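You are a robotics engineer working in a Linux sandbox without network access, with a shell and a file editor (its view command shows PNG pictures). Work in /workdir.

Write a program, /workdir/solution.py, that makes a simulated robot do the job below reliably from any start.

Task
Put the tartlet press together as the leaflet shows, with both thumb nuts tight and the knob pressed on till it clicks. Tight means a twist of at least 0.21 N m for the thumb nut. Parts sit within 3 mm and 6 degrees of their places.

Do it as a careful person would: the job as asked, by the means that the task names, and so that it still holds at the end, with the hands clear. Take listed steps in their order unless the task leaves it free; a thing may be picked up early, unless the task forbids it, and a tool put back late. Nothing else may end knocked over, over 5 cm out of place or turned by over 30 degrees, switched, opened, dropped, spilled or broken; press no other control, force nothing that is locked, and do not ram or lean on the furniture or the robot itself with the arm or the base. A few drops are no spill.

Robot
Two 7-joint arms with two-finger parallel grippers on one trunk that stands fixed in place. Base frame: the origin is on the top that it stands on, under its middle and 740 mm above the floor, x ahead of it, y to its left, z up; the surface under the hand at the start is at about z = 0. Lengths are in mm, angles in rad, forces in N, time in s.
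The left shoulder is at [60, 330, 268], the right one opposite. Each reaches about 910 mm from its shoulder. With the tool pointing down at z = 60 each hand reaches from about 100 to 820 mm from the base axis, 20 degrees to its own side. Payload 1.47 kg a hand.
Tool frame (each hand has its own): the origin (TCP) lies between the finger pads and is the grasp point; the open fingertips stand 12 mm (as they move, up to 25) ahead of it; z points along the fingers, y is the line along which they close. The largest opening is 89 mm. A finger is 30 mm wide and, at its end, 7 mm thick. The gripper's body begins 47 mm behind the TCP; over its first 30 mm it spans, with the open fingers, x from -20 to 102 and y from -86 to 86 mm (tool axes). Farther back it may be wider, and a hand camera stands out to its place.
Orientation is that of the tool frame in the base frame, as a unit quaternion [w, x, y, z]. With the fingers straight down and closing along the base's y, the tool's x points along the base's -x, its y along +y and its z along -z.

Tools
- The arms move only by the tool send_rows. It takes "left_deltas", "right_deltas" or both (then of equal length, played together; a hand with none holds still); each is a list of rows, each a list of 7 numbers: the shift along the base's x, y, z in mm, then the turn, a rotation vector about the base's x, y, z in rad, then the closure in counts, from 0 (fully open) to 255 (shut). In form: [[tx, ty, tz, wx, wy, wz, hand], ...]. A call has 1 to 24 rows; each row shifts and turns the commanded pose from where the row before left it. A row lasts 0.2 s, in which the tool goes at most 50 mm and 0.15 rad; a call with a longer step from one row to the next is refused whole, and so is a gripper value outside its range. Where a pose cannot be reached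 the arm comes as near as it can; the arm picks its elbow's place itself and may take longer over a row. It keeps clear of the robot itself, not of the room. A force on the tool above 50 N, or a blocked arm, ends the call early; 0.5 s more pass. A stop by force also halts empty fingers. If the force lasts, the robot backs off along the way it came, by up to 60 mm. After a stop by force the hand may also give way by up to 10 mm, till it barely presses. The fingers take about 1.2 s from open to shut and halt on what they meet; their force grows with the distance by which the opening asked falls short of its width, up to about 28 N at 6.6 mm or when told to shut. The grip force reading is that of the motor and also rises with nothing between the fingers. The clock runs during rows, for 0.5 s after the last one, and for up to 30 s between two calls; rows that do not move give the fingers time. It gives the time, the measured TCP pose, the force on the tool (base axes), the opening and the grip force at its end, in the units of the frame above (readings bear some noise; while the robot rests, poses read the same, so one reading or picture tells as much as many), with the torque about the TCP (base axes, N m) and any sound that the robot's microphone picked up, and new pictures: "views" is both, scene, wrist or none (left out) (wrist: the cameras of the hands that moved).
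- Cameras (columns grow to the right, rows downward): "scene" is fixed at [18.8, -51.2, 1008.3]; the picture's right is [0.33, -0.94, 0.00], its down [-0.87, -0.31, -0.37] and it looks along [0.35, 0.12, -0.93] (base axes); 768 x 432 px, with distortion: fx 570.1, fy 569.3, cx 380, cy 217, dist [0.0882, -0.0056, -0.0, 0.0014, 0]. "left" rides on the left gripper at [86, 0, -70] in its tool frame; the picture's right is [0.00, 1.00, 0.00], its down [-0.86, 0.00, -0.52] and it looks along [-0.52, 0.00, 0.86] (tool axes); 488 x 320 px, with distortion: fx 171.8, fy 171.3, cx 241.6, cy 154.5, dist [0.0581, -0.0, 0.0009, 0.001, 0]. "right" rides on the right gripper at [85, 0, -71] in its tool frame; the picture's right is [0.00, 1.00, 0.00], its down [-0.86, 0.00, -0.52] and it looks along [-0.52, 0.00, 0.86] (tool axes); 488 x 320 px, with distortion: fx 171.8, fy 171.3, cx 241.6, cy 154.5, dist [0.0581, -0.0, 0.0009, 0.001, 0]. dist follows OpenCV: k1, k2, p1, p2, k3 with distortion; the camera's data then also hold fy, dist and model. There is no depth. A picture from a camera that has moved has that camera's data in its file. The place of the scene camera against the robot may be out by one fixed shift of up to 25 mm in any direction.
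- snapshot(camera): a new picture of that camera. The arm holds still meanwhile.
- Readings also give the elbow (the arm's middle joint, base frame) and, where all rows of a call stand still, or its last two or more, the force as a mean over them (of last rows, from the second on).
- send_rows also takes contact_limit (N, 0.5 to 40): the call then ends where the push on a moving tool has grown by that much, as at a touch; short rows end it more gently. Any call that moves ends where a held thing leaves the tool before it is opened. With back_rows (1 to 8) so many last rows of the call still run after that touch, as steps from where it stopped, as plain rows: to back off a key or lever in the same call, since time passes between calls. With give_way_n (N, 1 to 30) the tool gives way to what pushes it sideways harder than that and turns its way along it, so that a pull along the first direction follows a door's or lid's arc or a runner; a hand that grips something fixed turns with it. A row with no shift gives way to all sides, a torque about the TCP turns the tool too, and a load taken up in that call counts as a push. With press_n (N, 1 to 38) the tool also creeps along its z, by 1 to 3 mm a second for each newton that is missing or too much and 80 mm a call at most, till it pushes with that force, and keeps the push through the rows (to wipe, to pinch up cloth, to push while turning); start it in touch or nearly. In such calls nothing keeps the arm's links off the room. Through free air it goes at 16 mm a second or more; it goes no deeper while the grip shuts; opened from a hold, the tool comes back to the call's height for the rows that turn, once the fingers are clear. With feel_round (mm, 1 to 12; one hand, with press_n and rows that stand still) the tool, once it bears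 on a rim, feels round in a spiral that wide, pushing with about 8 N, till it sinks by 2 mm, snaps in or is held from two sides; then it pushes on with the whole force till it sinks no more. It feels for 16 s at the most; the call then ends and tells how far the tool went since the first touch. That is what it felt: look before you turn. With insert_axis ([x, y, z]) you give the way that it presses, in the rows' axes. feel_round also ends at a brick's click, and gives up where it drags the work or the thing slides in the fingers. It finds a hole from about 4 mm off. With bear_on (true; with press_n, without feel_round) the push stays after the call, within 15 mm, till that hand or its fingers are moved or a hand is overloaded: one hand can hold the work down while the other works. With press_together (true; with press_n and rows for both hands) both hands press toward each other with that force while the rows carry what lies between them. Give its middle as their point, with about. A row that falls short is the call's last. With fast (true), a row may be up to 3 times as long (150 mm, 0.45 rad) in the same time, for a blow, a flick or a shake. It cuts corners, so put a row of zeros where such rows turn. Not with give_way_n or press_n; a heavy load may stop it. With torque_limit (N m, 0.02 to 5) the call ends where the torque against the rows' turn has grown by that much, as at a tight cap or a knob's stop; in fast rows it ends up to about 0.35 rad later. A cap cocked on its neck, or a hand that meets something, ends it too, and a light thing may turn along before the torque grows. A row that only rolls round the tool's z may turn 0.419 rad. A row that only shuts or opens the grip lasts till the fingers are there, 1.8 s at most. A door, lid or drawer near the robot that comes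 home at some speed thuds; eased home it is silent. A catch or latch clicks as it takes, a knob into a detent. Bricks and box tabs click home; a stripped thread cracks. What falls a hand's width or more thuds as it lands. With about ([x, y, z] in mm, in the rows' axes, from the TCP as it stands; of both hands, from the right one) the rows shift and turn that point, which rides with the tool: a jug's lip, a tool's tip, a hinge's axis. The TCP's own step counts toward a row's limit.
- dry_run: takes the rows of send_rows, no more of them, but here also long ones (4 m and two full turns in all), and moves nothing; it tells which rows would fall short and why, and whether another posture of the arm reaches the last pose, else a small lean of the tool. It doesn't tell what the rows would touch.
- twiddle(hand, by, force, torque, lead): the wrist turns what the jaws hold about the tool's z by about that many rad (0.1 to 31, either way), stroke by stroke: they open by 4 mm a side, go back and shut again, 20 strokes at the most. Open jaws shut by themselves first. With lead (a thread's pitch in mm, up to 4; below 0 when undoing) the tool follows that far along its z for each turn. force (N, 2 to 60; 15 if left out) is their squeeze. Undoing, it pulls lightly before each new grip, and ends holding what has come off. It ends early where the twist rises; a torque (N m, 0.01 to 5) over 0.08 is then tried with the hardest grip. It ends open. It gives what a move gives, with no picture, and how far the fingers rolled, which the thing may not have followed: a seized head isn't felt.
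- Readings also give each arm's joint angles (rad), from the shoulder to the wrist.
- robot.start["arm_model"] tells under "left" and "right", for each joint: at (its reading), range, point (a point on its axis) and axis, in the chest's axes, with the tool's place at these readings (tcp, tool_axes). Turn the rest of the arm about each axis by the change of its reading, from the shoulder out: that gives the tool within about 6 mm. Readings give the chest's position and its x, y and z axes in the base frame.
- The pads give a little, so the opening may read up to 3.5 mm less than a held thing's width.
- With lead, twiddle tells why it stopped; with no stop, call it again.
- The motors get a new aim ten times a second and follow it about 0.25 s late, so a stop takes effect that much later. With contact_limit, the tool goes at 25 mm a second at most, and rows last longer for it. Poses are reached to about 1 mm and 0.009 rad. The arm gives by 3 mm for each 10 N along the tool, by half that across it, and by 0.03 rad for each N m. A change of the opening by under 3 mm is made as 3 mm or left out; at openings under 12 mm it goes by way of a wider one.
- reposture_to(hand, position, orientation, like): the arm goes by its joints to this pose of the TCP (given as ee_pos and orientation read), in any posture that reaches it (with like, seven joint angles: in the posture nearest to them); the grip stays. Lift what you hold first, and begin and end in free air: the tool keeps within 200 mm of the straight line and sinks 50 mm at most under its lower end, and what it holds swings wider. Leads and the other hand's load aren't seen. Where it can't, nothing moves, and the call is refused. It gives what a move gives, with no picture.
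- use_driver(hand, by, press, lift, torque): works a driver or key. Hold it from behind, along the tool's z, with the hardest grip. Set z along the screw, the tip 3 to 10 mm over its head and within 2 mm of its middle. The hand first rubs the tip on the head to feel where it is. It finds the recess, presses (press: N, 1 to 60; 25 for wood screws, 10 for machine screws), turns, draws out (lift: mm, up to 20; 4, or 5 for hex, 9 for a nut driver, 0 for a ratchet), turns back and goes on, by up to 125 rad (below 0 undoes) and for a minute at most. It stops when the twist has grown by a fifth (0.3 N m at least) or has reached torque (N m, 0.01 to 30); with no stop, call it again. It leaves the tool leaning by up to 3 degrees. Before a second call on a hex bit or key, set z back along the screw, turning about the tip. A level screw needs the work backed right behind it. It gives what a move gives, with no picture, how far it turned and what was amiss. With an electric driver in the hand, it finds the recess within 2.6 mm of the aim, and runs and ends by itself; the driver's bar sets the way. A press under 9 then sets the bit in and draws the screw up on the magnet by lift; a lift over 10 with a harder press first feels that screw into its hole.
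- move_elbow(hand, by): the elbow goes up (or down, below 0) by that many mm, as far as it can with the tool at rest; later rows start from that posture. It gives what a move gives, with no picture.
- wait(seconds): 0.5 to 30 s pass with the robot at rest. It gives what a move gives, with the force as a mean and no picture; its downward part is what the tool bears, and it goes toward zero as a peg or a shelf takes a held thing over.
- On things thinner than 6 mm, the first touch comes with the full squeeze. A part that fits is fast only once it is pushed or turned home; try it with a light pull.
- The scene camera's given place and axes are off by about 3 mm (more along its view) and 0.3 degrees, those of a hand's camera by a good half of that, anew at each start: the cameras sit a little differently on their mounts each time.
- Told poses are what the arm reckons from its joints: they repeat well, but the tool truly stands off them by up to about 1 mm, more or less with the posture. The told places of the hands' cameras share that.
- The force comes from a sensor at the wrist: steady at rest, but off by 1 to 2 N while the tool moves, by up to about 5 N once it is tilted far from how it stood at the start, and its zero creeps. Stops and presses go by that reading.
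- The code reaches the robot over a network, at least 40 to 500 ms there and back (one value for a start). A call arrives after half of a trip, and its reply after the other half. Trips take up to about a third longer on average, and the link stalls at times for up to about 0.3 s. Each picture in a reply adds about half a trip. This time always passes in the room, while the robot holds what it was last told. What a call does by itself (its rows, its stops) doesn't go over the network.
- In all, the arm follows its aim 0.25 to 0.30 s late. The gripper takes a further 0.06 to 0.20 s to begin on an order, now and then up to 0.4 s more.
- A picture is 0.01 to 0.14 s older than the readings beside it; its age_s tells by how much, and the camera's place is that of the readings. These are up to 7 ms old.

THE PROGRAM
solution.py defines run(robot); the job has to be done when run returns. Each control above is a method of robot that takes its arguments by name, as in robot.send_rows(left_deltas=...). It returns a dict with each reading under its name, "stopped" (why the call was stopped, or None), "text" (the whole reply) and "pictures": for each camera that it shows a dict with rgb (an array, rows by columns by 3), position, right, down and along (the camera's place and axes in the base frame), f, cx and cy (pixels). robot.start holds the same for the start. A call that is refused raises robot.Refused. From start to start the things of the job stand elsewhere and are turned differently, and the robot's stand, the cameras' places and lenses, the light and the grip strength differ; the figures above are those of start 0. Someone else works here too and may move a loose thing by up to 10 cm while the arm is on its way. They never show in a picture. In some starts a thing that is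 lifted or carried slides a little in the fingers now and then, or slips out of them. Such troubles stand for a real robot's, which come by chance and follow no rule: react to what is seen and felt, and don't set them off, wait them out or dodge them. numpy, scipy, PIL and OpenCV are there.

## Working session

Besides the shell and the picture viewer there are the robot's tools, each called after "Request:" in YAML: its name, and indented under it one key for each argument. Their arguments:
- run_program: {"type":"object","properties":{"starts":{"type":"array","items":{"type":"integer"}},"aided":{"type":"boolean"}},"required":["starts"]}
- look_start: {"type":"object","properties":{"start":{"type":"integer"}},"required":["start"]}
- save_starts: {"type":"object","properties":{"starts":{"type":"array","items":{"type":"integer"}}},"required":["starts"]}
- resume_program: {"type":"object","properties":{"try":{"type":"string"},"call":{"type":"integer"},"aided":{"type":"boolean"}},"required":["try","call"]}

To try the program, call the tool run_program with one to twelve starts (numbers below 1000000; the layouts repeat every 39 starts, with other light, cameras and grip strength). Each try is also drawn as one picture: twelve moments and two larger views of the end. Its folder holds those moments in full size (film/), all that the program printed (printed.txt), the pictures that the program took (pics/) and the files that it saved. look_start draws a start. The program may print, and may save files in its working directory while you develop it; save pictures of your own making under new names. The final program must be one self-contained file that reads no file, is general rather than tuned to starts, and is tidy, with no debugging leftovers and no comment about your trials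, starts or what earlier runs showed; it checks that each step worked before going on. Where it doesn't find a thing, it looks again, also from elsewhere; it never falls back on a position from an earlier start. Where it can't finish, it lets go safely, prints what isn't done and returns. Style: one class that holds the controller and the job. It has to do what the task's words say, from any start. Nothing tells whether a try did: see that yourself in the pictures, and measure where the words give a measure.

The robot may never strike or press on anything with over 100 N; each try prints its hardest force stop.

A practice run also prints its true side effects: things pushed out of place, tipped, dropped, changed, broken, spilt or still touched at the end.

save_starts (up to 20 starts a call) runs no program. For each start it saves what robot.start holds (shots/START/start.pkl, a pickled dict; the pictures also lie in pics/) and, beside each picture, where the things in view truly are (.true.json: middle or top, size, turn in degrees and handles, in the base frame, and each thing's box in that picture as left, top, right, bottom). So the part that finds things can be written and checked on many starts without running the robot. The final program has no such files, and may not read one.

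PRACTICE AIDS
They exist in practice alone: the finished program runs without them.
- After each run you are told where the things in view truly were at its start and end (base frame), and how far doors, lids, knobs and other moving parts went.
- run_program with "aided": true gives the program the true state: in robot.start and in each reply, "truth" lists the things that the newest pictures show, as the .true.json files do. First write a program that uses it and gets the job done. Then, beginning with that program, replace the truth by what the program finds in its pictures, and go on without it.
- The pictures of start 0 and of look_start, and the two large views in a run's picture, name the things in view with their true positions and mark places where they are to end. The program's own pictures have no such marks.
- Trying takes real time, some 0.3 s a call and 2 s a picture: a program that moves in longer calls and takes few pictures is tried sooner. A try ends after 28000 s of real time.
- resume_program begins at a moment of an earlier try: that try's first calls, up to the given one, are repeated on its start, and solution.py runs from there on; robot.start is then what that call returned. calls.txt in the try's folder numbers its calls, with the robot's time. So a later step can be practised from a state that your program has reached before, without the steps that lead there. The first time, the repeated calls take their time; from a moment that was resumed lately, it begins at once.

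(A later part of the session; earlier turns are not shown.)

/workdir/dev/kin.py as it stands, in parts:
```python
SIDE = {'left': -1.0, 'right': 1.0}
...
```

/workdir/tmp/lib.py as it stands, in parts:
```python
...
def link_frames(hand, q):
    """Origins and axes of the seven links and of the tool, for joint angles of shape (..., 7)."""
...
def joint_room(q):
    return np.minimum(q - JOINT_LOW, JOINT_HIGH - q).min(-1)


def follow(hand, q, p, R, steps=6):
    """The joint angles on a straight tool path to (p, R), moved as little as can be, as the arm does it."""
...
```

View /workdir/tmp/a.png

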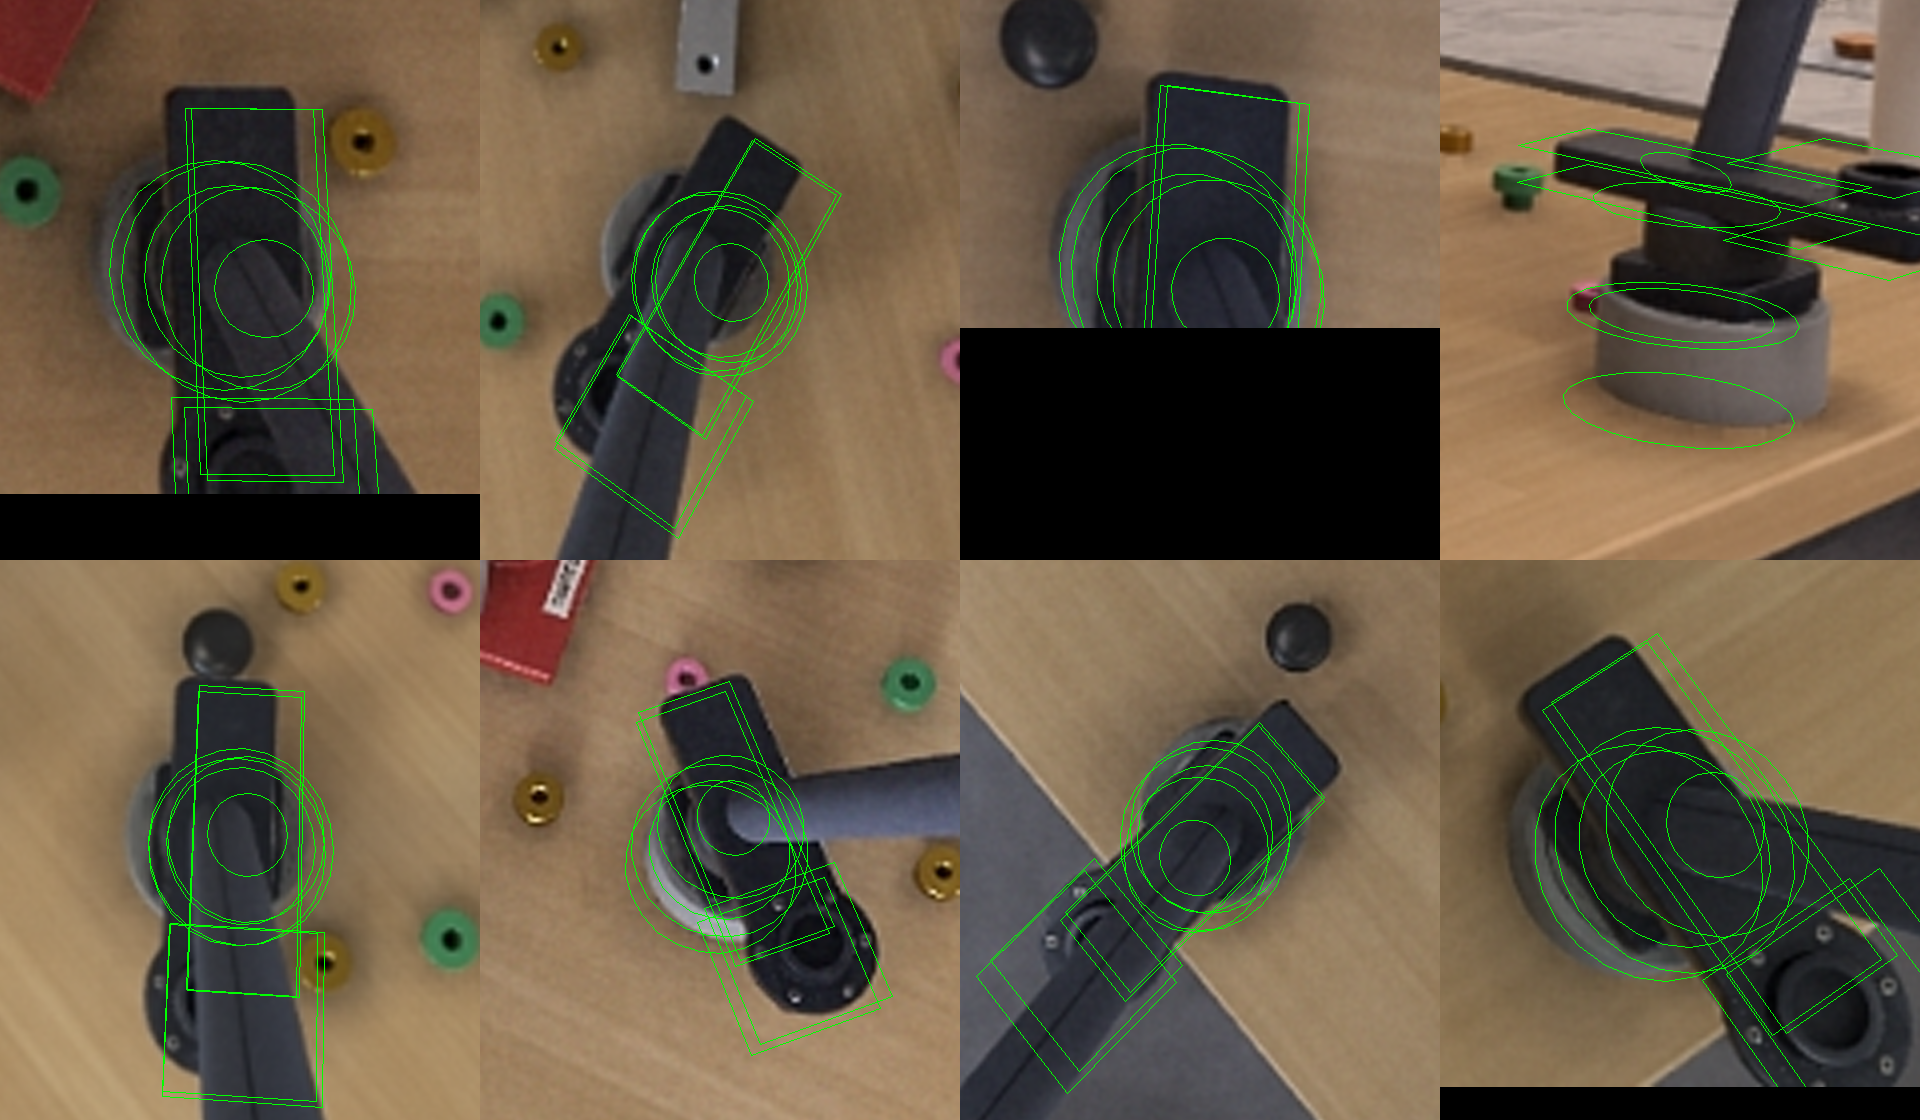

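```bash
cd /workdir && python - <<'E'
import pickle
s=pickle.load(open('shots/22/start.pkl','rb'))
print([k for k in s]);print(s['text'][:1500]);print({k:v for k,v in s['pictures']['left'].items() if k!='rgb'})
E
cat runs/006_start22/printed.txt | cut -c1-260 | tail -75; ls runs/006_start22
```

```text
['stopped', 'text', 'clock', 'left_ee_pos', 'left_orientation', 'left_contact_force', 'left_torque', 'left_gripper_width', 'left_grasp_force', 'left_joint angles', 'left_elbow', 'right_ee_pos', 'right_orientation', 'right_contact_force', 'right_torque', 'right_gripper_width', 'right_grasp_force', 'right_joint angles', 'right_elbow', 'chest position', 'chest axes', 'pictures', 'arm_model']
clock: 0.0
left_ee_pos: [383.9, 377.5, 324.9]
left_orientation: [-0.002, -0.001, 1.0, -0.001]
left_contact_force: [0.0, 0.0, 0.0]
left_torque: [0.0, 0.0, 0.0]
left_gripper_width: 88.8
left_grasp_force: 0.1
left_joint angles: [-0.822, -0.606, 0.496, 2.232, 0.276, 1.466, 2.709]
left_elbow: [-10.0, 218.0, 535.0]
right_ee_pos: [511.2, 5.3, 306.3]
right_orientation: [0.0, 0.0, 1.0, 0.0]
right_contact_force: [0.0, 0.0, 0.0]
right_torque: [0.0, 0.0, 0.0]
right_gripper_width: 88.8
right_grasp_force: 0.0
right_joint angles: [0.353, 0.311, 0.354, 1.44, -0.108, 1.41, -2.433]
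right_elbow: [181.9, -265.9, 531.9]
chest position: [0.1, 0.0, 268.1]
chest axes: [[1.0, 0.0, 0.0], [0.0, 1.0, 0.0], [0.0, 0.0, 1.0]]
{'position': array([299.2, 378.2, 395.5]), 'right': array([-3.3e-03,  1.0e+00, -4.0e-04]), 'down': array([0.8577, 0.003 , 0.5142]), 'along': array([ 0.5142,  0.0014, -0.8577]), 'f': 171.8, 'cx': 241.6, 'cy': 154.5, 'fy': 171.3, 'dist': array([ 0.0581, -0.    ,  0.0009,  0.001 ,  0.    ]), 'model': 'radial', 'age_s': 0.028}
turn z [314.3, 156.9, 145.7] F [3.3, 4.6, 0.9] T [-0.06, 0.06, -0.02] w 27.7  255.0 {}
   q7 -2.508 [1.222, -6.283]
back z [313.3, 155.5, 146.0] F [1.2, 0.8, 0.5] T [0.03, 0.05, 0.04] w 28.0  261.4 {}
turn z [314.4, 156.7, 144.7] F [3.2, 5.2, 1.3] T [-0.03, -0.01, 0.0] w 27.7  265.3 {}
   q7 -2.527 [1.222, -6.283]
back z [313.4, 155.1, 144.8] F [0.0, 0.0, 0.6] T [-0.04, 0.03, 0.03] w 28.0  271.9 {}
turn z [312.7, 156.8, 143.7] F [-1.5, -2.4, 1.3] T [-0.01, 0.13, 0.11] w 28.0 stopped in row 12 (left hand): the torque grew by the amount asked; the commanded pose is now the measured one 275.3 {}
   q7 -1.3 [2.618, -5.236]
  TRUTH [('s base', [355.0, 201.0, 67.0], -133.0, 0, [0.0, 133.0]), ('mb nut', [312.0, 156.0, 124.0], -143.0, 0, [117.0, 131.0])]
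== thumb nut
grip z [339.9, -64.1, 26.7] F [0.7, 0.7, 0.8] T [-0.03, 0.05, 0.02] w 28.3  284.8 {}
on z [398.0, 247.8, 158.9] F [0.4, 0.5, -0.2] T [-0.08, 0.05, 0.01] w 27.7 stopped in row 6 (left hand): TOUCH 293.7 {}
  TRUTH [('mb nut', [312.0, 156.0, 124.0], -143.0, 0, [117.0, 131.0]), ('mb nut', [399.0, 246.0, 139.0], -172.0, 8, [130.0, 149.0])]
turn z [397.2, 247.4, 152.5] F [-2.6, 0.5, 1.8] T [0.02, 0.07, 0.01] w 27.7  298.0 {}
   q7 -2.461 [1.222, -6.283]
  TRUTH [('s base', [355.0, 201.0, 67.0], -133.0, 0, [0.0, 133.0]), ('mb nut', [312.0, 156.0, 124.0], -143.0, 0, [117.0, 131.0]), ('mb nut', [398.0, 246.0, 133.0], -133.0, 6, [124.0, 142.0])]
back z [397.5, 247.3, 152.8] F [-1.1, -1.8, 1.4] T [-0.09, 0.08, 0.03] w 28.0  304.2 {}
turn z [397.4, 247.4, 151.8] F [0.7, -0.4, 0.6] T [-0.04, 0.04, 0.04] w 27.7  308.1 {}
   q7 -2.505 [1.222, -6.283]
  TRUTH [('s base', [355.0, 201.0, 67.0], -133.0, 0, [0.0, 133.0]), ('mb nut', [312.0, 156.0, 124.0], -143.0, 0, [117.0, 131.0]), ('mb nut', [397.0, 246.0, 130.0], -95.0, 0, [123.0, 137.0])]
back z [398.0, 246.8, 150.8] F [-0.6, -2.2, 1.3] T [-0.07, 0.08, 0.05] w 28.0  314.3 {}
turn z [397.6, 247.5, 149.9] F [0.4, 0.1, 1.7] T [0.0, 0.08, 0.01] w 27.7  318.2 {}
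   q7 -2.541 [1.222, -5.934]
  TRUTH [('s base', [355.0, 201.0, 67.0], -133.0, 0, [0.0, 133.0]), ('mb nut', [312.0, 156.0, 124.0], -143.0, 0, [117.0, 131.0]), ('mb nut', [397.0, 246.0, 129.0], -59.0, 0, [122.0, 136.0])]
back z [397.3, 247.1, 149.5] F [-0.9, -2.1, 0.7] T [-0.06, 0.08, 0.04] w 28.0  324.4 {}
turn z [397.2, 247.4, 148.0] F [-1.1, -0.1, 3.1] T [-0.03, 0.05, 0.04] w 27.7  328.3 {}
   q7 -2.559 [1.222, -5.934]
back z [397.3, 246.9, 147.4] F [-0.7, -1.7, 1.0] T [-0.11, 0.11, 0.05] w 28.0  334.5 {}
turn z [397.2, 247.4, 146.4] F [-3.2, 0.8, 4.1] T [-0.09, 0.07, 0.04] w 27.7  338.6 {}
   q7 -2.576 [0.524, -5.934]
back z [397.3, 247.0, 146.0] F [-0.8, -1.9, 0.6] T [-0.1, 0.07, 0.05] w 28.0  345.0 {}
turn z [397.0, 247.4, 145.1] F [-2.4, 0.0, 2.8] T [-0.03, 0.02, 0.04] w 27.7  348.9 {}
   q7 -2.594 [0.524, -5.934]
back z [397.4, 247.0, 144.8] F [-0.9, -1.8, 1.2] T [-0.14, 0.04, 0.04] w 28.0  354.8 {}
turn z [397.2, 247.4, 143.9] F [-1.2, 0.5, 3.5] T [-0.03, 0.04, 0.03] w 27.7  358.7 {}
   q7 -2.606 [0.524, -5.934]
back z [397.4, 247.0, 143.5] F [-1.2, -1.9, 1.2] T [-0.11, 0.03, 0.05] w 28.0  364.8 {}
turn z [397.4, 247.1, 142.2] F [0.1, 0.6, 1.0] T [-0.13, -0.01, 0.04] w 28.0 stopped in row 12 (left hand): the torque grew by the amount asked; the commanded pose is now the measured one 368.2 {}
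   q7 -1.332 [2.443, -5.236]
  TRUTH [('s base', [355.0, 201.0, 67.0], -133.0, 0, [0.0, 133.0]), ('mb nut', [312.0, 156.0, 124.0], -143.0, 0, [117.0, 131.0]), ('mb nut', [397.0, 246.0, 124.0], -161.0, 0, [117.0, 131.0])]
== guide bush
grip z [113.2, 91.4, 38.3] F [0.4, 0.3, 0.9] T [-0.04, 0.05, 0.01] w 29.7  377.1 {}
off (1.5, 0) z [354.3, 201.6, 177.9] F [0.5, 0.4, 0.6] T [-0.06, 0.07, 0.01] w 28.8  386.0 {}
off (0, -2.5) z [357.9, 202.6, 178.1] F [0.5, 0.5, 0.5] T [-0.07, 0.07, 0.02] w 28.8  390.0 {}
off (-3.5, 0) z [358.1, 198.3, 177.7] F [0.0, 0.9, 0.9] T [-0.13, -0.01, 0.01] w 28.8  393.9 {}
  TRUTH [('e bush', [358.0, 197.0, 168.0], 148.0, 0, [156.0, 179.0])]
end z [355.6, 200.7, 154.0] F [-0.7, 0.9, 1.1] T [-0.06, 0.01, 0.01] w 28.8 stopped in row 12 (left hand): the force on the tool changed by as much as was asked; the commanded pose now lies on the row's line, as far along as the tool go 399.0 {}
  TRUTH [('s base', [355.0, 201.0, 67.0], -133.0, 0, [0.0, 133.0]), ('e bush', [355.0, 201.0, 117.0], 148.0, 0, [105.0, 128.0])]
== stop ring
grip z [270.2, -132.9, 26.6] F [0.4, 0.5, 1.0] T [-0.05, 0.07, 0.02] w 23.5  409.7 {}
off (1.5, 0) z [354.4, 202.1, 167.9] F [0.3, 0.3, 0.6] T [-0.03, 0.03, 0.01] w 23.5  418.5 {}
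off (0, -2.5) z [357.2, 202.1, 167.6] F [0.3, 0.5, 0.5] T [-0.07, 0.02, 0.02] w 23.5  422.3 {}
off (-3.5, 0) z [358.0, 197.8, 167.9] F [0.3, 0.6, 0.4] T [-0.09, 0.03, 0.01] w 23.5  426.1 {}
end z [356.0, 200.3, 155.3] F [0.6, 0.5, 1.3] T [-0.04, 0.03, 0.02] w 23.5 stopped in row 10 (left hand): the force on the tool changed by as much as was asked; the commanded pose now lies on the row's line, as far along as the tool go 430.5 {}
  TRUTH [('s base', [355.0, 201.0, 67.0], -133.0, 0, [0.0, 133.0]), ('p ring', [356.0, 199.0, 134.0], -128.0, 0, [128.0, 139.0])]
== palm knob
grip z [1.6, 120.3, 38.5] F [0.8, 0.3, 0.9] T [-0.05, 0.08, 0.01] w 41.2  440.5 {}
off (1.5, 0) z [354.3, 200.9, 181.5] F [0.3, 0.5, 1.1] T [-0.08, 0.06, 0.01] w 41.2 stopped in row 9 (left hand): TOUCH 449.0 {}
off (0, -2.5) z [356.8, 202.4, 181.6] F [0.3, 0.4, 0.8] T [-0.09, 0.08, 0.01] w 41.2 stopped in row 8 (left hand): TOUCH 453.2 {}
off (-3.5, 0) z [357.1, 198.6, 181.5] F [0.5, 0.6, 1.2] T [-0.1, 0.04, 0.0] w 41.2 stopped in row 8 (left hand): TOUCH 457.3 {}
knob z [355.2, 200.7, 181.6] F [-0.1, 0.4, 0.8] T [-0.07, 0.01, 0.02] w 41.2 stopped in row 9 (left hand): TOUCH 461.4 {}
press 8 z [355.2, 200.6, 181.5] F [-0.9, 1.9, 7.8] T [-0.08, 0.04, 0.02] w 41.2  462.8 {}
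press 14 z [355.7, 200.6, 181.4] F [-3.4, 1.0, 13.8] T [-0.11, 0.15, 0.01] w 41.2  464.3 {}
press 20 z [357.3, 200.2, 181.4] F [-5.1, 2.2, 21.1] T [-0.07, 0.26, 0.02] w 41.2  465.8 {}
press 28 z [358.4, 199.3, 181.0] F [-4.6, 3.0, 27.1] T [-0.08, 0.18, 0.01] w 41.2  467.3 {}
press 36 z [359.0, 198.7, 173.3] F [-2.7, 2.0, 28.6] T [-0.09, 0.16, 0.01] w 40.9  468.8 {}
asp_force: 0.1
right_joint angles: [-0.014, -0.305, -0.002, 0.611, 0.021, 0.894, -0.009]
right_elbow: [21.9, -329.8, 563.1]
left joints allow a turn about the tool's z of: [6.283, -1.047]
chest position: [-0.0, 0.0, 268.1]
chest axes: [[1.0, 0.0, 0.0003], [0.0, 1.0, 0.0002], [-0.0003, -0.0002, 1.0]]
  TRUTH [('e bush', [355.0, 200.0, 117.0], 148.0, 0, [105.0, 129.0]), ('p ring', [361.0, 197.0, 134.0], -128.0, 1, [128.0, 139.0]), ('m knob', [359.0, 198.0, 156.0], -171.0, 1, [139.0, 174.0])]
  TRUTH [('m knob', [358.0, 198.0, 156.0], -171.0, 0, [139.0, 174.0])]
444.64359498023987
calls.txt
film
film.png
log.pkl
pics
printed.txt
solution.py
```

```bash
cd /workdir && cat > dev/mock.py <<'E'
import sys,pickle,time,importlib,os
sys.path.insert(0,'/workdir')
S=importlib.import_module(os.environ.get('MOD','solution'));globals().update({k:v for k,v in vars(S).items() if not k.startswith('__')})
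INV={v:k for k,v in NAMES.items()}
class Mock:
    class Refused(Exception): pass
    def __init__(s,n):
        st=pickle.load(open(f'/workdir/shots/{n}/start.pkl','rb'));s.T=pickle.load(open('/workdir/tmp/allt.pkl','rb'))[n]
        s.th=[t for t in map(true_thing,s.T) if t];s.q={h:np.array(st[h+'_joint angles']) for h in SIDE};s.w={h:88.8 for h in SIDE};s.clock=0;s.held=None;s.turn=0;s.calls=0
        s.start=s.reply();s.start['pictures']={}
    def truth(s):
        H={'die':24,'tin':22,'punch':117,'sleeve':80,'bridge':16,'nut':14,'bush':24,'ring':10.5,'knob':35}
        return [t for t in s.T if t['name']=='leaflet']+[dict(name=INV[t.kind],centre=list(t.p+t.R[:,2]*H.get(t.kind,0)/2),yaw=np.degrees(np.arctan2(t.R[1,0],t.R[0,0])),tilt=round(np.degrees(np.arccos(min(1,t.R[2,2])))),foot_top_z=[t.p[2],0]) for t in s.th if t.kind!='leaflet']
    def reply(s,stopped=None):
        r=dict(stopped=stopped,clock=s.clock,truth=s.truth());s.calls+=1
        for h in SIDE:
            p,R=link_frames(h,s.q[h])[7];r.update({h+'_ee_pos':p,h+'_orientation':np.roll(Rotation.from_matrix(R).as_quat(),1),h+'_joint angles':s.q[h],h+'_gripper_width':s.w[h],h+'_contact_force':[0,0,0],h+'_torque':[0,0,0]})
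        return r
    def carry(s,h):
        if s.held and s.held[0]==h:
            p,R=link_frames(h,s.q[h])[7];_,t,a,B=s.held;t.p=p+R@a;t.R=R@B
    def snapshot(s,camera): return dict(pictures={camera:None},truth=s.truth())
    def reposture_to(s,hand,position,orientation,like):
        s.q[hand]=np.array(like);s.clock+=3;s.carry(hand);return s.reply()
    def send_rows(s,left_deltas=None,right_deltas=None,contact_limit=None,torque_limit=None,**k):
        h='left' if left_deltas else 'right';p,R=link_frames(h,s.q[h])[7];s.clock+=.7
        for row in left_deltas or right_deltas:
            assert norm(row[:3])<=50 and norm(row[3:6])<=(.419 if norm(row[:3])<1e-9 else .15),row
            w=88.8-.35*row[6]
            if s.held and s.held[0]==h:
                if w>s.w[h]+1: s.held=None;s.w[h]=w
            else:
                s.w[h]=w
                for t in s.th:
                    if t.kind in FITS and w<FITS[t.kind].width and norm((t.p-p)[:2])<22 and t.p[2]<p[2]<t.p[2]+FITS[t.kind].tip+45:
                        s.held=(h,t,R.T@(t.p-p),R.T@t.R);s.w[h]=FITS[t.kind].width
            p=p+row[:3];R=Rotation.from_rotvec(row[3:6]).as_matrix()@R;s.clock+=.2
            if torque_limit:
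                s.turn-=row[5];p=p+UP*row[5]*14/48
                if s.turn>48: return s.reply('asked')
            elif contact_limit: s.turn=0
            stop=None
            if contact_limit and s.held:
                t=s.held[1];f=p+R@s.held[2];b=[u for u in s.th if u.kind=='base'][0]
                z=({'nut':132}.get(t.kind,FITS[t.kind].home) if norm((f-b.p)[:2])<70 else 0)
                if f[2]<z: p=p+UP*(z-f[2]);stop='asked'
            s.q[h]=follow(h,s.q[h],p,R,2)[-1];s.carry(h)
            if joint_room(s.q[h])<0: print('!!! joint limit',s.q[h].round(2))
            if stop: return s.reply(stop)
        return s.reply()
for n in map(int,sys.argv[1:]):
    m=Mock(n);b=Aided(m);b.save=lambda:0;t0=time.time();print('==== layout',n)
    if not os.environ.get('V'): b.note=lambda *a:print('  ',*a) if a[0] in('REFUSED','SLID','not seen') or (a[0]=='plan' and(a[6]!=0 or a[12]>6)) else None
    b.survey()
    for name in STEPS:
        if name in b.things:
            try: b.do_step(name)
            except RuntimeError as e: print('FAILED',e);break
        else: b.fitted[name]=b.place_along(name)
    print('   clock',round(m.clock),'calls',m.calls,'cpu',round(time.time()-t0),flush=True)
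E
cd tmp && V=1 timeout 500 python ../dev/mock.py 22 2>&1 | grep -v "'torque_limit'" | cut -c1-220
```

```text
==== layout 22
[14|0] plan right [ 250. -150.  300.] yaw 0.5 lean 0.0 q [ 0.51 -0.78  0.17  2.47  0.12  1.44  0.12] rise 10 cost -1.1 
[17|0] plan right [ 200. -200.  300.] yaw -1.1 lean 0.0 q [ 0.68 -1.04  0.04  2.59  0.03  1.59  1.8 ] rise 10 cost -0.9 
[29|0] plan left [250. 150. 300.] yaw 0.5 lean 0.0 q [ 0.05 -0.89  0.47  2.45  0.36  1.53  0.84] rise 10 cost -1.1 
[32|0] plan left [220. 250. 300.] yaw -1.07 lean 0.0 q [ 0.14 -1.11  0.17  2.6   0.15  1.65 -0.84] rise 10 cost -0.8 
[35|0] plan left [300. 100. 300.] yaw -2.64 lean 0.0 q [ 0.36 -0.53  0.32  2.3   0.16  1.35 -2.04] rise 10 cost -1.3 
[41|0] plan left [200. 200. 300.] yaw 1.07 lean 0.0 q [ 0.38 -1.07  0.2   2.58  0.18  1.62  1.56] rise 10 cost -0.8 
[41|0] things ['base', 'bridge', 'bush', 'die', 'knob', 'nut 1', 'nut 2', 'punch', 'rack', 'ring', 'sleeve 1', 'sleeve 2', 'tin']
[44|1] plan left [344. 367.  30.] yaw 1.83 lean 0.0 q [ 0.19 -0.15 -0.36  2.9  -0.14  0.39  1.8 ] rise 190 cost -0.7 
[50|1]     {'contact_limit': 4} [343.9999861  366.99999718  30.22001261] F [0. 0. 0.] T [0. 0. 0.] w 75.85  
[57|1] plan left [355. 201.  51.] yaw 1.57 lean 0.0 q [ 0.7  -0.12 -0.31  2.77 -0.08  0.49  2.04] rise 169 cost 0.4 
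[60|1]     {'contact_limit': 4} [354.99999222 201.00000233  59.22000296] F [0. 0. 0.] T [0. 0. 0.] w 58.0  
[62|1]     {'contact_limit': 4} [354.99999187 201.00000241  51.22000031] F [0. 0. 0.] T [0. 0. 0.] w 58.0 asked 
[64|1] FITTED die [('die', [0.0, -0.0, 21.0], 0)]
[70|2] plan left [561. 338.  36.] yaw -1.31 lean 0.0 q [ 0.45  0.45 -0.47  2.11  0.33  0.65 -1.56] rise 190 cost -0.9 
[76|2]     {'contact_limit': 4} [560.99999838 337.99999972  36.46285748] F [0. 0. 0.] T [0. 0. 0.] w 72.0  
[83|2] plan left [355. 201.  69.] yaw -1.83 lean -0.0 q [ 0.78 -0.19 -0.39  2.76 -0.14  0.56 -1.32] rise 157 cost 0.4 
[87|2]     {'contact_limit': 4} [354.99999401 201.00000249  77.462859  ] F [0. 0. 0.] T [0. 0. 0.] w 54.0  
[88|2]     {'contact_limit': 4} [354.99999368 201.0000026   69.4628574 ] F [0. 0. 0.] T [0. 0. 0.] w 54.0 asked 
[91|2] FITTED tin [('tin', [0.0, -0.0, 33.0], 0)]
[94|3] plan left [404. 528.  97.] yaw -1.57 lean 0.0 q [ 0.59 -0.05 -1.11  2.49 -0.07  0.68 -2.04] rise 190 cost -1.3 
[100|3]     {'contact_limit': 4} [403.99988005 527.99991505  96.77249296] F [0. 0. 0.] T [0. 0. 0.] w 35.95  
[106|3] plan left [355. 201. 132.] yaw -2.36 lean -0.0 q [ 0.77 -0.38 -0.37  2.7  -0.18  0.82 -1.8 ] rise 155 cost -1.0 
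[110|3]     {'contact_limit': 4} [354.99999532 201.00000234 139.77234166] F [0. 0. 0.] T [0. 0. 0.] w 10.0  
[112|3]     {'contact_limit': 4} [354.99999516 201.00000241 131.77234053] F [0. 0. 0.] T [0. 0. 0.] w 10.0 asked 
[114|3] FITTED punch [('punch', [0.0, -0.0, 35.0], 0)]
[117|4] plan left [554. 456.  89.] yaw 0.79 lean 0.0 q [ 0.24  0.36 -0.51  2.06  0.25  0.78  0.36] rise 190 cost -1.2 
[124|4]     {'contact_limit': 4} [553.99999815 455.9999991   89.08285751] F [0. 0. 0.] T [0. 0. 0.] w 37.35  
[130|4] plan left [313. 156.  98.] yaw 0.26 lean 0.0 q [ 0.54 -0.33  0.07  2.79  0.03  0.68  0.84] rise 171 cost 2.0 
[134|4]     {'contact_limit': 4} [312.71610014 155.65607155 202.08285725] F [0. 0. 0.] T [0. 0. 0.] w 19.4  
[139|4]     {'contact_limit': 4} [312.71609745 155.65607335 106.08285875] F [0. 0. 0.] T [0. 0. 0.] w 19.4  
[141|4]     {'contact_limit': 4} [312.71609732 155.65607344  98.08285727] F [0. 0. 0.] T [0. 0. 0.] w 19.4 asked 
[143|4] FITTED sleeve 1 [('punch', [0.0, -0.0, 35.0], 0), ('sleeve', [62.0, -0.0, 21.0], 0)]
[146|5] plan left [494. 403.  89.] yaw 1.31 lean 0.0 q [ 0.25  0.13 -0.41  2.34  0.08  0.69  1.08] rise 190 cost -1.2 
[152|5]     {'contact_limit': 4} [493.99999742 402.99999871  89.08285824] F [0. 0. 0.] T [0. 0. 0.] w 37.35  
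[159|5] plan left [397. 246.  98.] yaw 1.05 lean 0.0 q [ 0.37 -0.18 -0.13  2.66 -0.04  0.67  1.32] rise 171 cost 1.8 
[163|5]     {'contact_limit': 4} [397.28389678 246.34392988 202.08285722] F [0. 0. 0.] T [0. 0. 0.] w 19.4  
[168|5]     {'contact_limit': 4} [397.2838943  246.34393039 106.08285813] F [0. 0. 0.] T [0. 0. 0.] w 19.4  
[170|5]     {'contact_limit': 4} [397.28389419 246.3439304   98.08285722] F [0. 0. 0.] T [0. 0. 0.] w 19.4 asked 
[172|5] FITTED sleeve 2 [('punch', [0.0, -0.0, 35.0], 0), ('sleeve', [62.0, -0.0, 21.0], 0), ('sleeve', [-62.0, -0.0, 21.0], 0)]
[175|5] plan left [ 261. -232.   27.] yaw -0.86 lean 0.0 q [ 0.89  0.73  0.41  1.67 -0.37  0.82  0.6 ] rise 190 cost -0.6 
[181|6]     {'contact_limit': 4} [ 260.99999933 -231.99999785   27.0800001 ] F [0. 0. 0.] T [0. 0. 0.] w 52.05  
[188|6] plan left [355. 201. 128.] yaw 0.82 lean 0.0 q [ 0.64 -0.36 -0.23  2.7  -0.11  0.79  1.32] rise 110 cost 0.1 
[194|6]     {'contact_limit': 4} [354.99999798 201.00000094 152.08000023] F [0. 0. 0.] T [0. 0. 0.] w 34.0  
[195|6]     {'contact_limit': 4} [354.99999605 201.00000184 136.0800009 ] F [0. 0. 0.] T [0. 0. 0.] w 34.0  
[197|6]     {'contact_limit': 4} [354.99999592 201.0000019  128.08000009] F [0. 0. 0.] T [0. 0. 0.] w 34.0 asked 
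[199|6] FITTED bridge [('punch', [0.0, -0.0, 35.0], 0), ('bridge', [0.0, -0.0, 101.0], 0)]
[202|8] plan left [429. 123.  27.] yaw -1.05 lean 0.0 q [ 0.69  0.24 -0.17  2.42  0.09  0.49 -0.6 ] rise 190 cost -0.7 
[208|8]     {'contact_limit': 4} [428.99999823 123.00000031  27.32571495] F [0. 0. 0.] T [0. 0. 0.] w 46.45  
[215|9] plan left [313. 156. 144.] yaw 0.79 lean -0.0 q [ 0.96 -0.48 -0.37  2.72 -0.21  0.88  1.56] rise 75 cost 1.6 4.800000000000001
[219|9]     {'contact_limit': 4} [312.7160999  155.65607191 159.32571429] F [0. 0. 0.] T [0. 0. 0.] w 28.4 asked 
[311|9] FITTED nut 1 [('punch', [0.0, -0.0, 35.0], 0), ('nut', [62.0, -0.0, 118.0], 0)]
[314|11] plan left [339. -64.  27.] yaw 1.05 lean 0.0 q [ 0.88  0.38  0.08  2.19 -0.05  0.57  2.04] rise 190 cost -1.2 
[321|11]     {'contact_limit': 4} [338.99999927 -63.9999988   27.32571445] F [0. 0. 0.] T [0. 0. 0.] w 46.45  
[327|12] plan left [397. 246. 144.] yaw 0.79 lean -0.0 q [ 1.04 -0.41 -0.78  2.59 -0.37  0.89  1.32] rise 75 cost 1.5 4.6000000000000005
[331|12]     {'contact_limit': 4} [397.28389512 246.34393064 159.32571429] F [0. 0. 0.] T [0. 0. 0.] w 28.4 asked 
[425|12] FITTED nut 2 [('punch', [0.0, -0.0, 35.0], 0), ('nut', [62.0, -0.0, 118.0], 0), ('nut', [-62.0, -0.0, 118.0], 0)]
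[428|13] plan left [113.  91.  38.] yaw -1.31 lean 0.0 q [ 2.15 -0.51 -1.03  2.98 -0.83  0.61  0.6 ] rise 190 cost 0.3 
[434|13]     {'contact_limit': 4} [113.00001003  91.00002646  38.28002945] F [0. 0. 0.] T [0. 0. 0.] w 47.85  
[440|13] plan left [355. 201. 143.] yaw 0.79 lean 0.0 q [ 1.52 -0.77 -1.06  2.63 -0.75  1.1   1.8 ] rise 106 cost 0.4 
[446|13]     {'contact_limit': 4} [354.99999729 201.0000021  163.28000043] F [0. 0. 0.] T [0. 0. 0.] w 30.0  
[448|13]     {'contact_limit': 4} [354.99999439 201.00000465 151.28000209] F [0. 0. 0.] T [0. 0. 0.] w 30.0  
[449|13]     {'contact_limit': 4} [354.99999415 201.00000483 143.28000018] F [0. 0. 0.] T [0. 0. 0.] w 30.0 asked 
[452|13] FITTED bush [('punch', [0.0, -0.0, 35.0], 0), ('bush', [0.0, -0.0, 105.0], 0)]
[455|14] plan left [ 270. -133.   27.] yaw 0.79 lean 0.0 q [ 1.39  0.46 -0.25  2.09  0.19  0.62  1.8 ] rise 190 cost -1.2 
[461|14]     {'contact_limit': 4} [ 269.99999923 -132.99999872   27.45142877] F [0. 0. 0.] T [0. 0. 0.] w 41.9  
[467|14] plan left [355. 201. 156.] yaw 1.83 lean -0.0 q [ 1.03 -0.5  -0.6   2.65 -0.34  0.94  2.52] rise 82 cost 0.1 
[473|14]     {'contact_limit': 4} [354.99999791 201.00000116 155.95142859] F [0. 0. 0.] T [0. 0. 0.] w 24.0 asked 
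[475|14] FITTED ring [('punch', [0.0, -0.0, 35.0], 0), ('ring', [0.0, -0.0, 128.5], 0)]
[490|18] plan left [  1. 120.  38.] yaw 2.09 lean 0.0 q [ 0.51  0.66  1.65  2.75  2.08 -0.78  2.04] rise 190 cost -0.1 
[497|18]     {'contact_limit': 4} [  1.00001195 120.00000555  37.78001777] F [0. 0. 0.] T [0. 0. 0.] w 60.099999999999994  
[509|19] plan left [355. 201. 177.] yaw -2.62 lean 0.0 q [-0.87  0.49  1.61  2.16  2.58 -1.08  1.56] rise 72 cost -0.6 
[512|19]     {'contact_limit': 4} [354.99999247 201.00000606 184.78000126] F [0. 0. 0.] T [0. 0. 0.] w 42.0  
[514|19]     {'contact_limit': 4} [354.99999214 201.00000634 176.78000014] F [0. 0. 0.] T [0. 0. 0.] w 42.0 asked 
[516|19] FITTED knob [('punch', [0.0, -0.0, 35.0], 0), ('knob', [0.0, -0.0, 139.0], 0)]
   clock 516 calls 293 cpu 19
```

```bash
cd /workdir && cp solution.py tmp/solm.py && cd tmp && (MOD=solm OMP_NUM_THREADS=1 nohup python ../dev/mock.py $(seq 0 38) > mock.txt 2>&1 &)
```

```text
(no output)
```

Request:
run_program:
  starts: [22,0,4]
  aided: true

```text
start 22: the program ran to its end; ended at 806 s after 529 calls; force stops 0; side effects: none; picture: runs/007_start22/film.png
truly, at the start (base frame, mm): tartlet press base middle [355.0, 201.0, 67.0], turned -133.0 degrees; press die middle [344.0, 367.0, 12.0], turned 111.0 degrees; fluted tartlet tin middle [561.0, 338.0, 11.0], turned 155.0 degrees; press punch middle [404.0, 528.0, 58.0], turned -172.0 degrees; spacer sleeve middle [554.0, 456.0, 52.0], turned -139.0 degrees; spacer sleeve middle [494.0, 403.0, 52.0], turned -139.0 degrees; press bridge middle [261.0, -232.0, 8.0], turned 131.0 degrees; guide bush middle [113.0, 91.0, 12.0], turned -71.0 degrees; stop ring middle [270.0, -133.0, 5.0], turned 33.0 degrees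; thumb nut middle [429.0, 123.0, 7.0], turned 30.0 degrees; thumb nut middle [339.0, -64.0, 7.0], turned -27.0 degrees; palm knob middle [1.0, 120.0, 18.0], turned 102.0 degrees; leaflet middle [677.0, 116.0, 133.0], turned -130.0 degrees; peg rack middle [524.0, 429.0, 17.0], turned -139.0 degrees
truly, at the end (base frame, mm): tartlet press base middle [354.0, 202.0, 67.0], turned -133.0 degrees; press die middle [355.0, 201.0, 33.0], turned 6.0 degrees; fluted tartlet tin middle [356.0, 201.0, 44.0], turned 66.0 degrees; press punch middle [356.0, 201.0, 93.0], turned 129.0 degrees; spacer sleeve middle [312.0, 157.0, 61.0], turned -114.0 degrees; spacer sleeve middle [397.0, 247.0, 61.0], turned -125.0 degrees; press bridge middle [355.0, 201.0, 109.0], turned -133.0 degrees; guide bush middle [355.0, 201.0, 117.0], turned 60.0 degrees; stop ring middle [355.0, 201.0, 134.0], turned 47.0 degrees; thumb nut middle [312.0, 157.0, 124.0], turned 104.0 degrees; thumb nut middle [397.0, 247.0, 124.0], turned 129.0 degrees; palm knob middle [356.0, 201.0, 157.0], turned -165.0 degrees; leaflet middle [677.0, 116.0, 133.0], turned -130.0 degrees; peg rack middle [523.0, 429.0, 17.0], turned -138.0 degrees
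.1 1.  1. ] T [-0.14  0.03  0.01] w 23.2 stopped in row 17 (left hand): the force on the tool changed by as much as was asked; the commanded pose now l {'stopped in row 17 (left hand)': "the force on the tool changed by as much as was asked; the commanded pose now lies on the row's line, as far along as the tool got"}
[745|1273] FITTED ring [('punch', [-0.7, 0.7, 35.0], 0), ('ring', [0.0, 1.4, 128.0], 0)]
[757|1288] plan left [  1. 120.  38.] yaw 2.09 lean 0.0 q [ 0.51  0.66  1.65  2.75  2.08 -0.78  2.04] rise 190 cost -0.1 
[765|1300]     {'contact_limit': 4} [  1.2 119.5  37.9] F [0.4 0.6 0.2] T [-0.09  0.05  0.01] w 60.5  
[770|1306] SLID knob [-0.5  0.  37.1] [-0.2  1.9 36.6] tilt 0 yaw -18.0
[778|1316] plan left [354. 202. 176.] yaw -2.62 lean 0.0 q [-0.88  0.49  1.62  2.16  2.58 -1.08  1.56] rise 72 cost -0.6 
[784|1329]     {'contact_limit': 4} [354.6 201.7 183.5] F [0.4 0.7 0.1] T [-0.13  0.01  0.01] w 41.7  
[785|1335]     {'contact_limit': 4} [355.1 200.9 178. ] F [0.5 0.1 1.2] T [-0.05  0.01  0.01] w 41.7 stopped in row 6 (left hand): the force on the tool changed by as much as was asked; the commanded pose now li {'stopped in row 6 (left hand)': "the force on the tool changed by as much as was asked; the commanded pose now lies on the row's line, as far along as the tool got"}
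[788|1339] FITTED knob [('punch', [-0.7, 0.7, 35.0], 0), ('knob', [0.0, 0.0, 141.0], 0)]
[794|1348]     {'contact_limit': 4} [354.3 201.6 200.3] F [0.4 0.3 1.3] T [-0.06  0.06  0.01] w 0.0 stopped in row 13 (left hand): the force on the tool changed by as much as was asked; the commanded pose now l {'stopped in row 13 (left hand)': "the force on the tool changed by as much as was asked; the commanded pose now lies on the row's line, as far along as the tool got"}
[795|1353]     {'press_n': 10} [354.8 201.7 199.9] F [-0.2  0.3  9.9] T [-0.07  0.08  0.01] w 0.0  
[797|1358]     {'press_n': 16} [354.8 201.4 199.7] F [-0.1  0.9 15.2] T [-0.11  0.05  0.01] w 0.0  
[798|1361]     {'press_n': 22} [355.3 200.3 198.6] F [-0.8  1.4 23. ] T [-0.07  0.1   0.01] w 0.0  {'heard': 'snap'}
[800|1366]     {'press_n': 28} [355.1 200.5 198.5] F [-0.7  1.4 27.9] T [-0.1   0.07  0.01] w 0.0  
[801|1371]     {'press_n': 34} [355.3 200.4 198.4] F [-1.6  1.9 33.2] T [-0.11  0.12  0.01] w 0.0  
[803|1377]     {'press_n': 38} [355.3 200.3 198.4] F [-2.1  2.5 38. ] T [-0.08  0.12  0.01] w 0.0  
[805|1382] FITTED knob [('punch', [-0.6, 2.1, 35.0], 0), ('knob', [-0.6, 2.1, 140.0], 0)]
[805|1382] end

start 0: the program ran to its end; ended at 615 s after 468 calls; force stops 0; side effects: none; picture: runs/007_start0/film.png
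truly, at the start (base frame, mm): tartlet press base middle [328.0, 105.0, 67.0], turned 175.0 degrees; press die middle [99.0, 141.0, 12.0], turned -82.0 degrees; fluted tartlet tin middle [424.0, 275.0, 11.0], turned 21.0 degrees; press punch middle [379.0, 459.0, 58.0], turned -48.0 degrees; spacer sleeve middle [214.0, 455.0, 52.0], turned -90.0 degrees; spacer sleeve middle [215.0, 375.0, 52.0], turned -90.0 degrees; press bridge middle [445.0, -248.0, 8.0], turned -41.0 degrees; guide bush middle [168.0, -53.0, 12.0], turned 151.0 degrees; stop ring middle [302.0, -329.0, 5.0], turned -154.0 degrees; thumb nut middle [380.0, 208.0, 7.0], turned -94.0 degrees; thumb nut middle [226.0, -77.0, 7.0], turned -147.0 degrees; palm knob middle [515.0, -36.0, 18.0], turned -129.0 degrees; leaflet middle [620.0, 237.0, 133.0], turned -88.0 degrees; peg rack middle [215.0, 415.0, 17.0], turned -90.0 degrees
truly, at the end (base frame, mm): tartlet press base middle [328.0, 105.0, 67.0], turned 175.0 degrees; press die middle [328.0, 104.0, 33.0], turned 37.0 degrees; fluted tartlet tin middle [328.0, 104.0, 44.0], turned -70.0 degrees; press punch middle [329.0, 104.0, 93.0], turned -18.0 degrees; spacer sleeve middle [266.0, 110.0, 61.0], turned 24.0 degrees; spacer sleeve middle [390.0, 100.0, 61.0], turned 121.0 degrees; press bridge middle [328.0, 105.0, 109.0], turned -5.0 degrees; guide bush middle [329.0, 104.0, 117.0], turned -147.0 degrees; stop ring middle [329.0, 104.0, 134.0], turned -123.0 degrees; thumb nut middle [266.0, 110.0, 124.0], turned -58.0 degrees; thumb nut middle [389.0, 99.0, 124.0], turned 98.0 degrees; palm knob middle [329.0, 104.0, 157.0], turned -68.0 degrees; leaflet middle [620.0, 237.0, 133.0], turned -88.0 degrees; peg rack middle [214.0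, 415.0, 17.0], turned -90.0 degrees
  0.88  1.8 ] rise 82 cost -0.0 
[566|881]     {'contact_limit': 4} [328.3 104.1 156.1] F [0.4 0.3 0.2] T [-0.05  0.09  0.01] w 24.0 stopped in row 17 (left hand): the force on the tool changed by as much as was asked; the commanded pose now l {'stopped in row 17 (left hand)': "the force on the tool changed by as much as was asked; the commanded pose now lies on the row's line, as far along as the tool got"}
[568|887] FITTED ring [('punch', [-1.0, -0.1, 35.0], 0), ('ring', [-1.0, -0.1, 128.0], 0)]
[573|894] plan left [515. -36.  38.] yaw -1.83 lean 0.0 q [ 0.56  0.63  0.14  1.75 -0.12  0.78 -1.08] rise 190 cost -0.9 
[582|905]     {'contact_limit': 4} [514.9 -35.7  38.3] F [ 0.6  0.  -0.4] T [-0.02  0.1   0.01] w 60.0  
[591|918] plan left [328. 105. 178.] yaw -0.79 lean 0.0 q [ 0.6  -0.35  0.09  2.54  0.04  0.95 -0.12] rise 72 cost -1.0 
[594|924]     {'contact_limit': 4} [328.3 104.7 186. ] F [ 0.3  0.1 -1. ] T [-0.04  0.05  0.01] w 42.0  
[596|930]     {'contact_limit': 4} [328.6 104.7 179.6] F [0.4 0.2 0.4] T [-0.02  0.05  0.02] w 42.0 stopped in row 6 (left hand): the force on the tool changed by as much as was asked; the commanded pose now li {'stopped in row 6 (left hand)': "the force on the tool changed by as much as was asked; the commanded pose now lies on the row's line, as far along as the tool got"}
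[598|935] FITTED knob [('punch', [-1.0, -0.1, 35.0], 0), ('knob', [0.0, 0.0, 141.0], 0)]
[604|943]     {'contact_limit': 4} [328.2 104.8 200.3] F [0.5 0.3 0.6] T [-0.05  0.11  0.01] w 0.0 stopped in row 13 (left hand): the force on the tool changed by as much as was asked; the commanded pose now l {'stopped in row 13 (left hand)': "the force on the tool changed by as much as was asked; the commanded pose now lies on the row's line, as far along as the tool got"}
[606|949]     {'press_n': 10} [329.2 104.1 199.8] F [-1.   1.6 10.4] T [0.05 0.2  0.02] w 0.0  
[607|952]     {'press_n': 16} [329.4 104.  199.5] F [-2.5  2.6 16. ] T [0.1  0.25 0.02] w 0.0  
[608|957]     {'press_n': 22} [329.5 103.7 198.7] F [-5.8  5.3 22.8] T [0.28 0.45 0.03] w 0.0  {'heard': 'snap'}
[610|962]     {'press_n': 28} [329.7 103.7 198.7] F [-7.   5.7 28.1] T [0.35 0.53 0.02] w 0.0  
[611|969]     {'press_n': 34} [330.  103.6 198.7] F [-9.6  7.6 34.3] T [0.41 0.62 0.02] w 0.0  
[613|973]     {'press_n': 38} [330.1 103.5 198.5] F [-11.1   8.7  38.3] T [0.49 0.7  0.01] w 0.0  
[615|976] FITTED knob [('punch', [-1.1, 0.9, 35.0], 0), ('knob', [-1.1, 0.9, 140.0], 0)]
[615|976] end

start 4: the program crashed; ended at 849 s after 664 calls; force stops 1, the hardest at 50 N; side effects: tp knob is still touched; picture: runs/007_start4/film.png
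truly, at the start (base frame, mm): tartlet press base middle [160.0, 122.0, 67.0], turned 61.0 degrees; press die middle [125.0, 515.0, 12.0], turned 128.0 degrees; fluted tartlet tin middle [424.0, 333.0, 11.0], turned 169.0 degrees; press punch middle [201.0, 346.0, 58.0], turned -17.0 degrees; spacer sleeve middle [238.0, 514.0, 52.0], turned -96.0 degrees; spacer sleeve middle [230.0, 434.0, 52.0], turned -96.0 degrees; press bridge middle [399.0, 96.0, 8.0], turned -178.0 degrees; guide bush middle [29.0, 79.0, 12.0], turned 28.0 degrees; stop ring middle [416.0, -11.0, 5.0], turned -79.0 degrees; thumb nut middle [52.0, -74.0, 7.0], turned -162.0 degrees; thumb nut middle [296.0, 16.0, 7.0], turned -166.0 degrees; palm knob middle [173.0, -151.0, 18.0], turned -168.0 degrees; peg rack middle [234.0, 474.0, 17.0], turned -96.0 degrees; leaflet middle [606.0, 338.0, 133.0], turned -90.0 degrees
truly, at the end (base frame, mm): tartlet press base middle [160.0, 122.0, 67.0], turned 60.0 degrees; press die middle [160.0, 122.0, 33.0], turned -13.0 degrees; fluted tartlet tin middle [159.0, 122.0, 44.0], turned 19.0 degrees; press punch middle [159.0, 122.0, 93.0], turned -3.0 degrees; press bridge middle [160.0, 122.0, 109.0], turned 60.0 degrees; guide bush middle [159.0, 122.0, 117.0], turned 33.0 degrees; stop ring middle [159.0, 122.0, 134.0], turned -89.0 degrees; thumb nut middle [190.0, 176.0, 124.0], turned -106.0 degrees; thumb nut middle [129.0, 68.0, 124.0], turned 81.0 degrees; palm knob middle [160.0, 122.0, 157.0], turned -132.0 degrees; peg rack middle [234.0, 474.0, 17.0], turned -96.0 degrees
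ose now lies on the row's line, as far along as the tool got"}
[841|1385]     {'press_n': 10} [160.6 119.9 199.9] F [-0.5  0.8  9.9] T [ 0.11 -0.09  0.02] w 0.0  
[842|1389]     {'press_n': 16} [160.6 119.5 199.7] F [-1.   1.8 15.8] T [ 0.17 -0.09  0.01] w 0.0  
[844|1394]     {'press_n': 22} [161.  119.5 198.7] F [-2.4  4.8 22.5] T [ 0.28 -0.05  0.01] w 0.0  {'heard': 'snap'}
[845|1397]     {'press_n': 28} [161.2 119.1 198.6] F [-3.4  7.3 28.8] T [ 0.37 -0.02  0.01] w 0.0  
[846|1401]     {'press_n': 34} [161.4 118.7 198.5] F [-4.4  7.8 32.7] T [0.42 0.   0.01] w 0.0  
[848|1406]     {'press_n': 38} [161.2 118.4 198.5] F [-3.5  9.2 36.5] T [ 0.52 -0.08  0.02] w 0.0  
[849|1408]     {} [160.7 118.8 199.1] F [-0.6 -0.4  2. ] T [ 0.05 -0.08  0.01] w 0.0 stopped in row 2 (left hand): the force on the tool passed its limit at 50 N (the readings are from after the  {'stops so far': '1, the hardest at 50 N', 'stopped in row 2 (left hand)': 'the force on the tool passed its limit at 50 N (the readings are from after the stop); the commanded pose is now the measured one'}
[849|1408] end
Traceback (most recent call last):
  File "solution.py", line 835, in run
    try: b.run();b.knob()
                 ~~~~~~^^
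  File "solution.py", line 832, in knob
    s.back_off(60);s.grip(60);s.see_fitted('knob')
    ~~~~~~~~~~^^^^
  File "solution.py", line 400, in back_off
    self.move(p - distance * R[:, 2])
    ~~~~~~~~~^^^^^^^^^^^^^^^^^^^^^^^^
  File "solution.py", line 388, in move
    return self.rows(count, (p - here) / count, turn / count, **options)
           ~~~~~~~~~^^^^^^^^^^^^^^^^^^^^^^^^^^^^^^^^^^^^^^^^^^^^^^^^^^^^
  File "solution.py", line 379, in rows
    if self.command(self.robot.send_rows, **{f'{self.hand}_deltas': [row] * min(24, count - done)}, **options):
       ~~~~~~~~~~~~^^^^^^^^^^^^^^^^^^^^^^^^^^^^^^^^^^^^^^^^^^^^^^^^^^^^^^^^^^^^^^^^^^^^^^^^^^^^^^^^^^^^^^^^^^^
  File "solution.py", line 741, in command
    try: return super().command(control,**k)
                ~~~~~~~~~~~~~~~^^^^^^^^^^^^^
  File "solution.py", line 372, in command
    raise RuntimeError(stopped)
RuntimeError: stopped in row 2 (left hand): the force on the tool passed its limit at 50 N (the readings are from after the stop); the commanded pose is now the measured one
```

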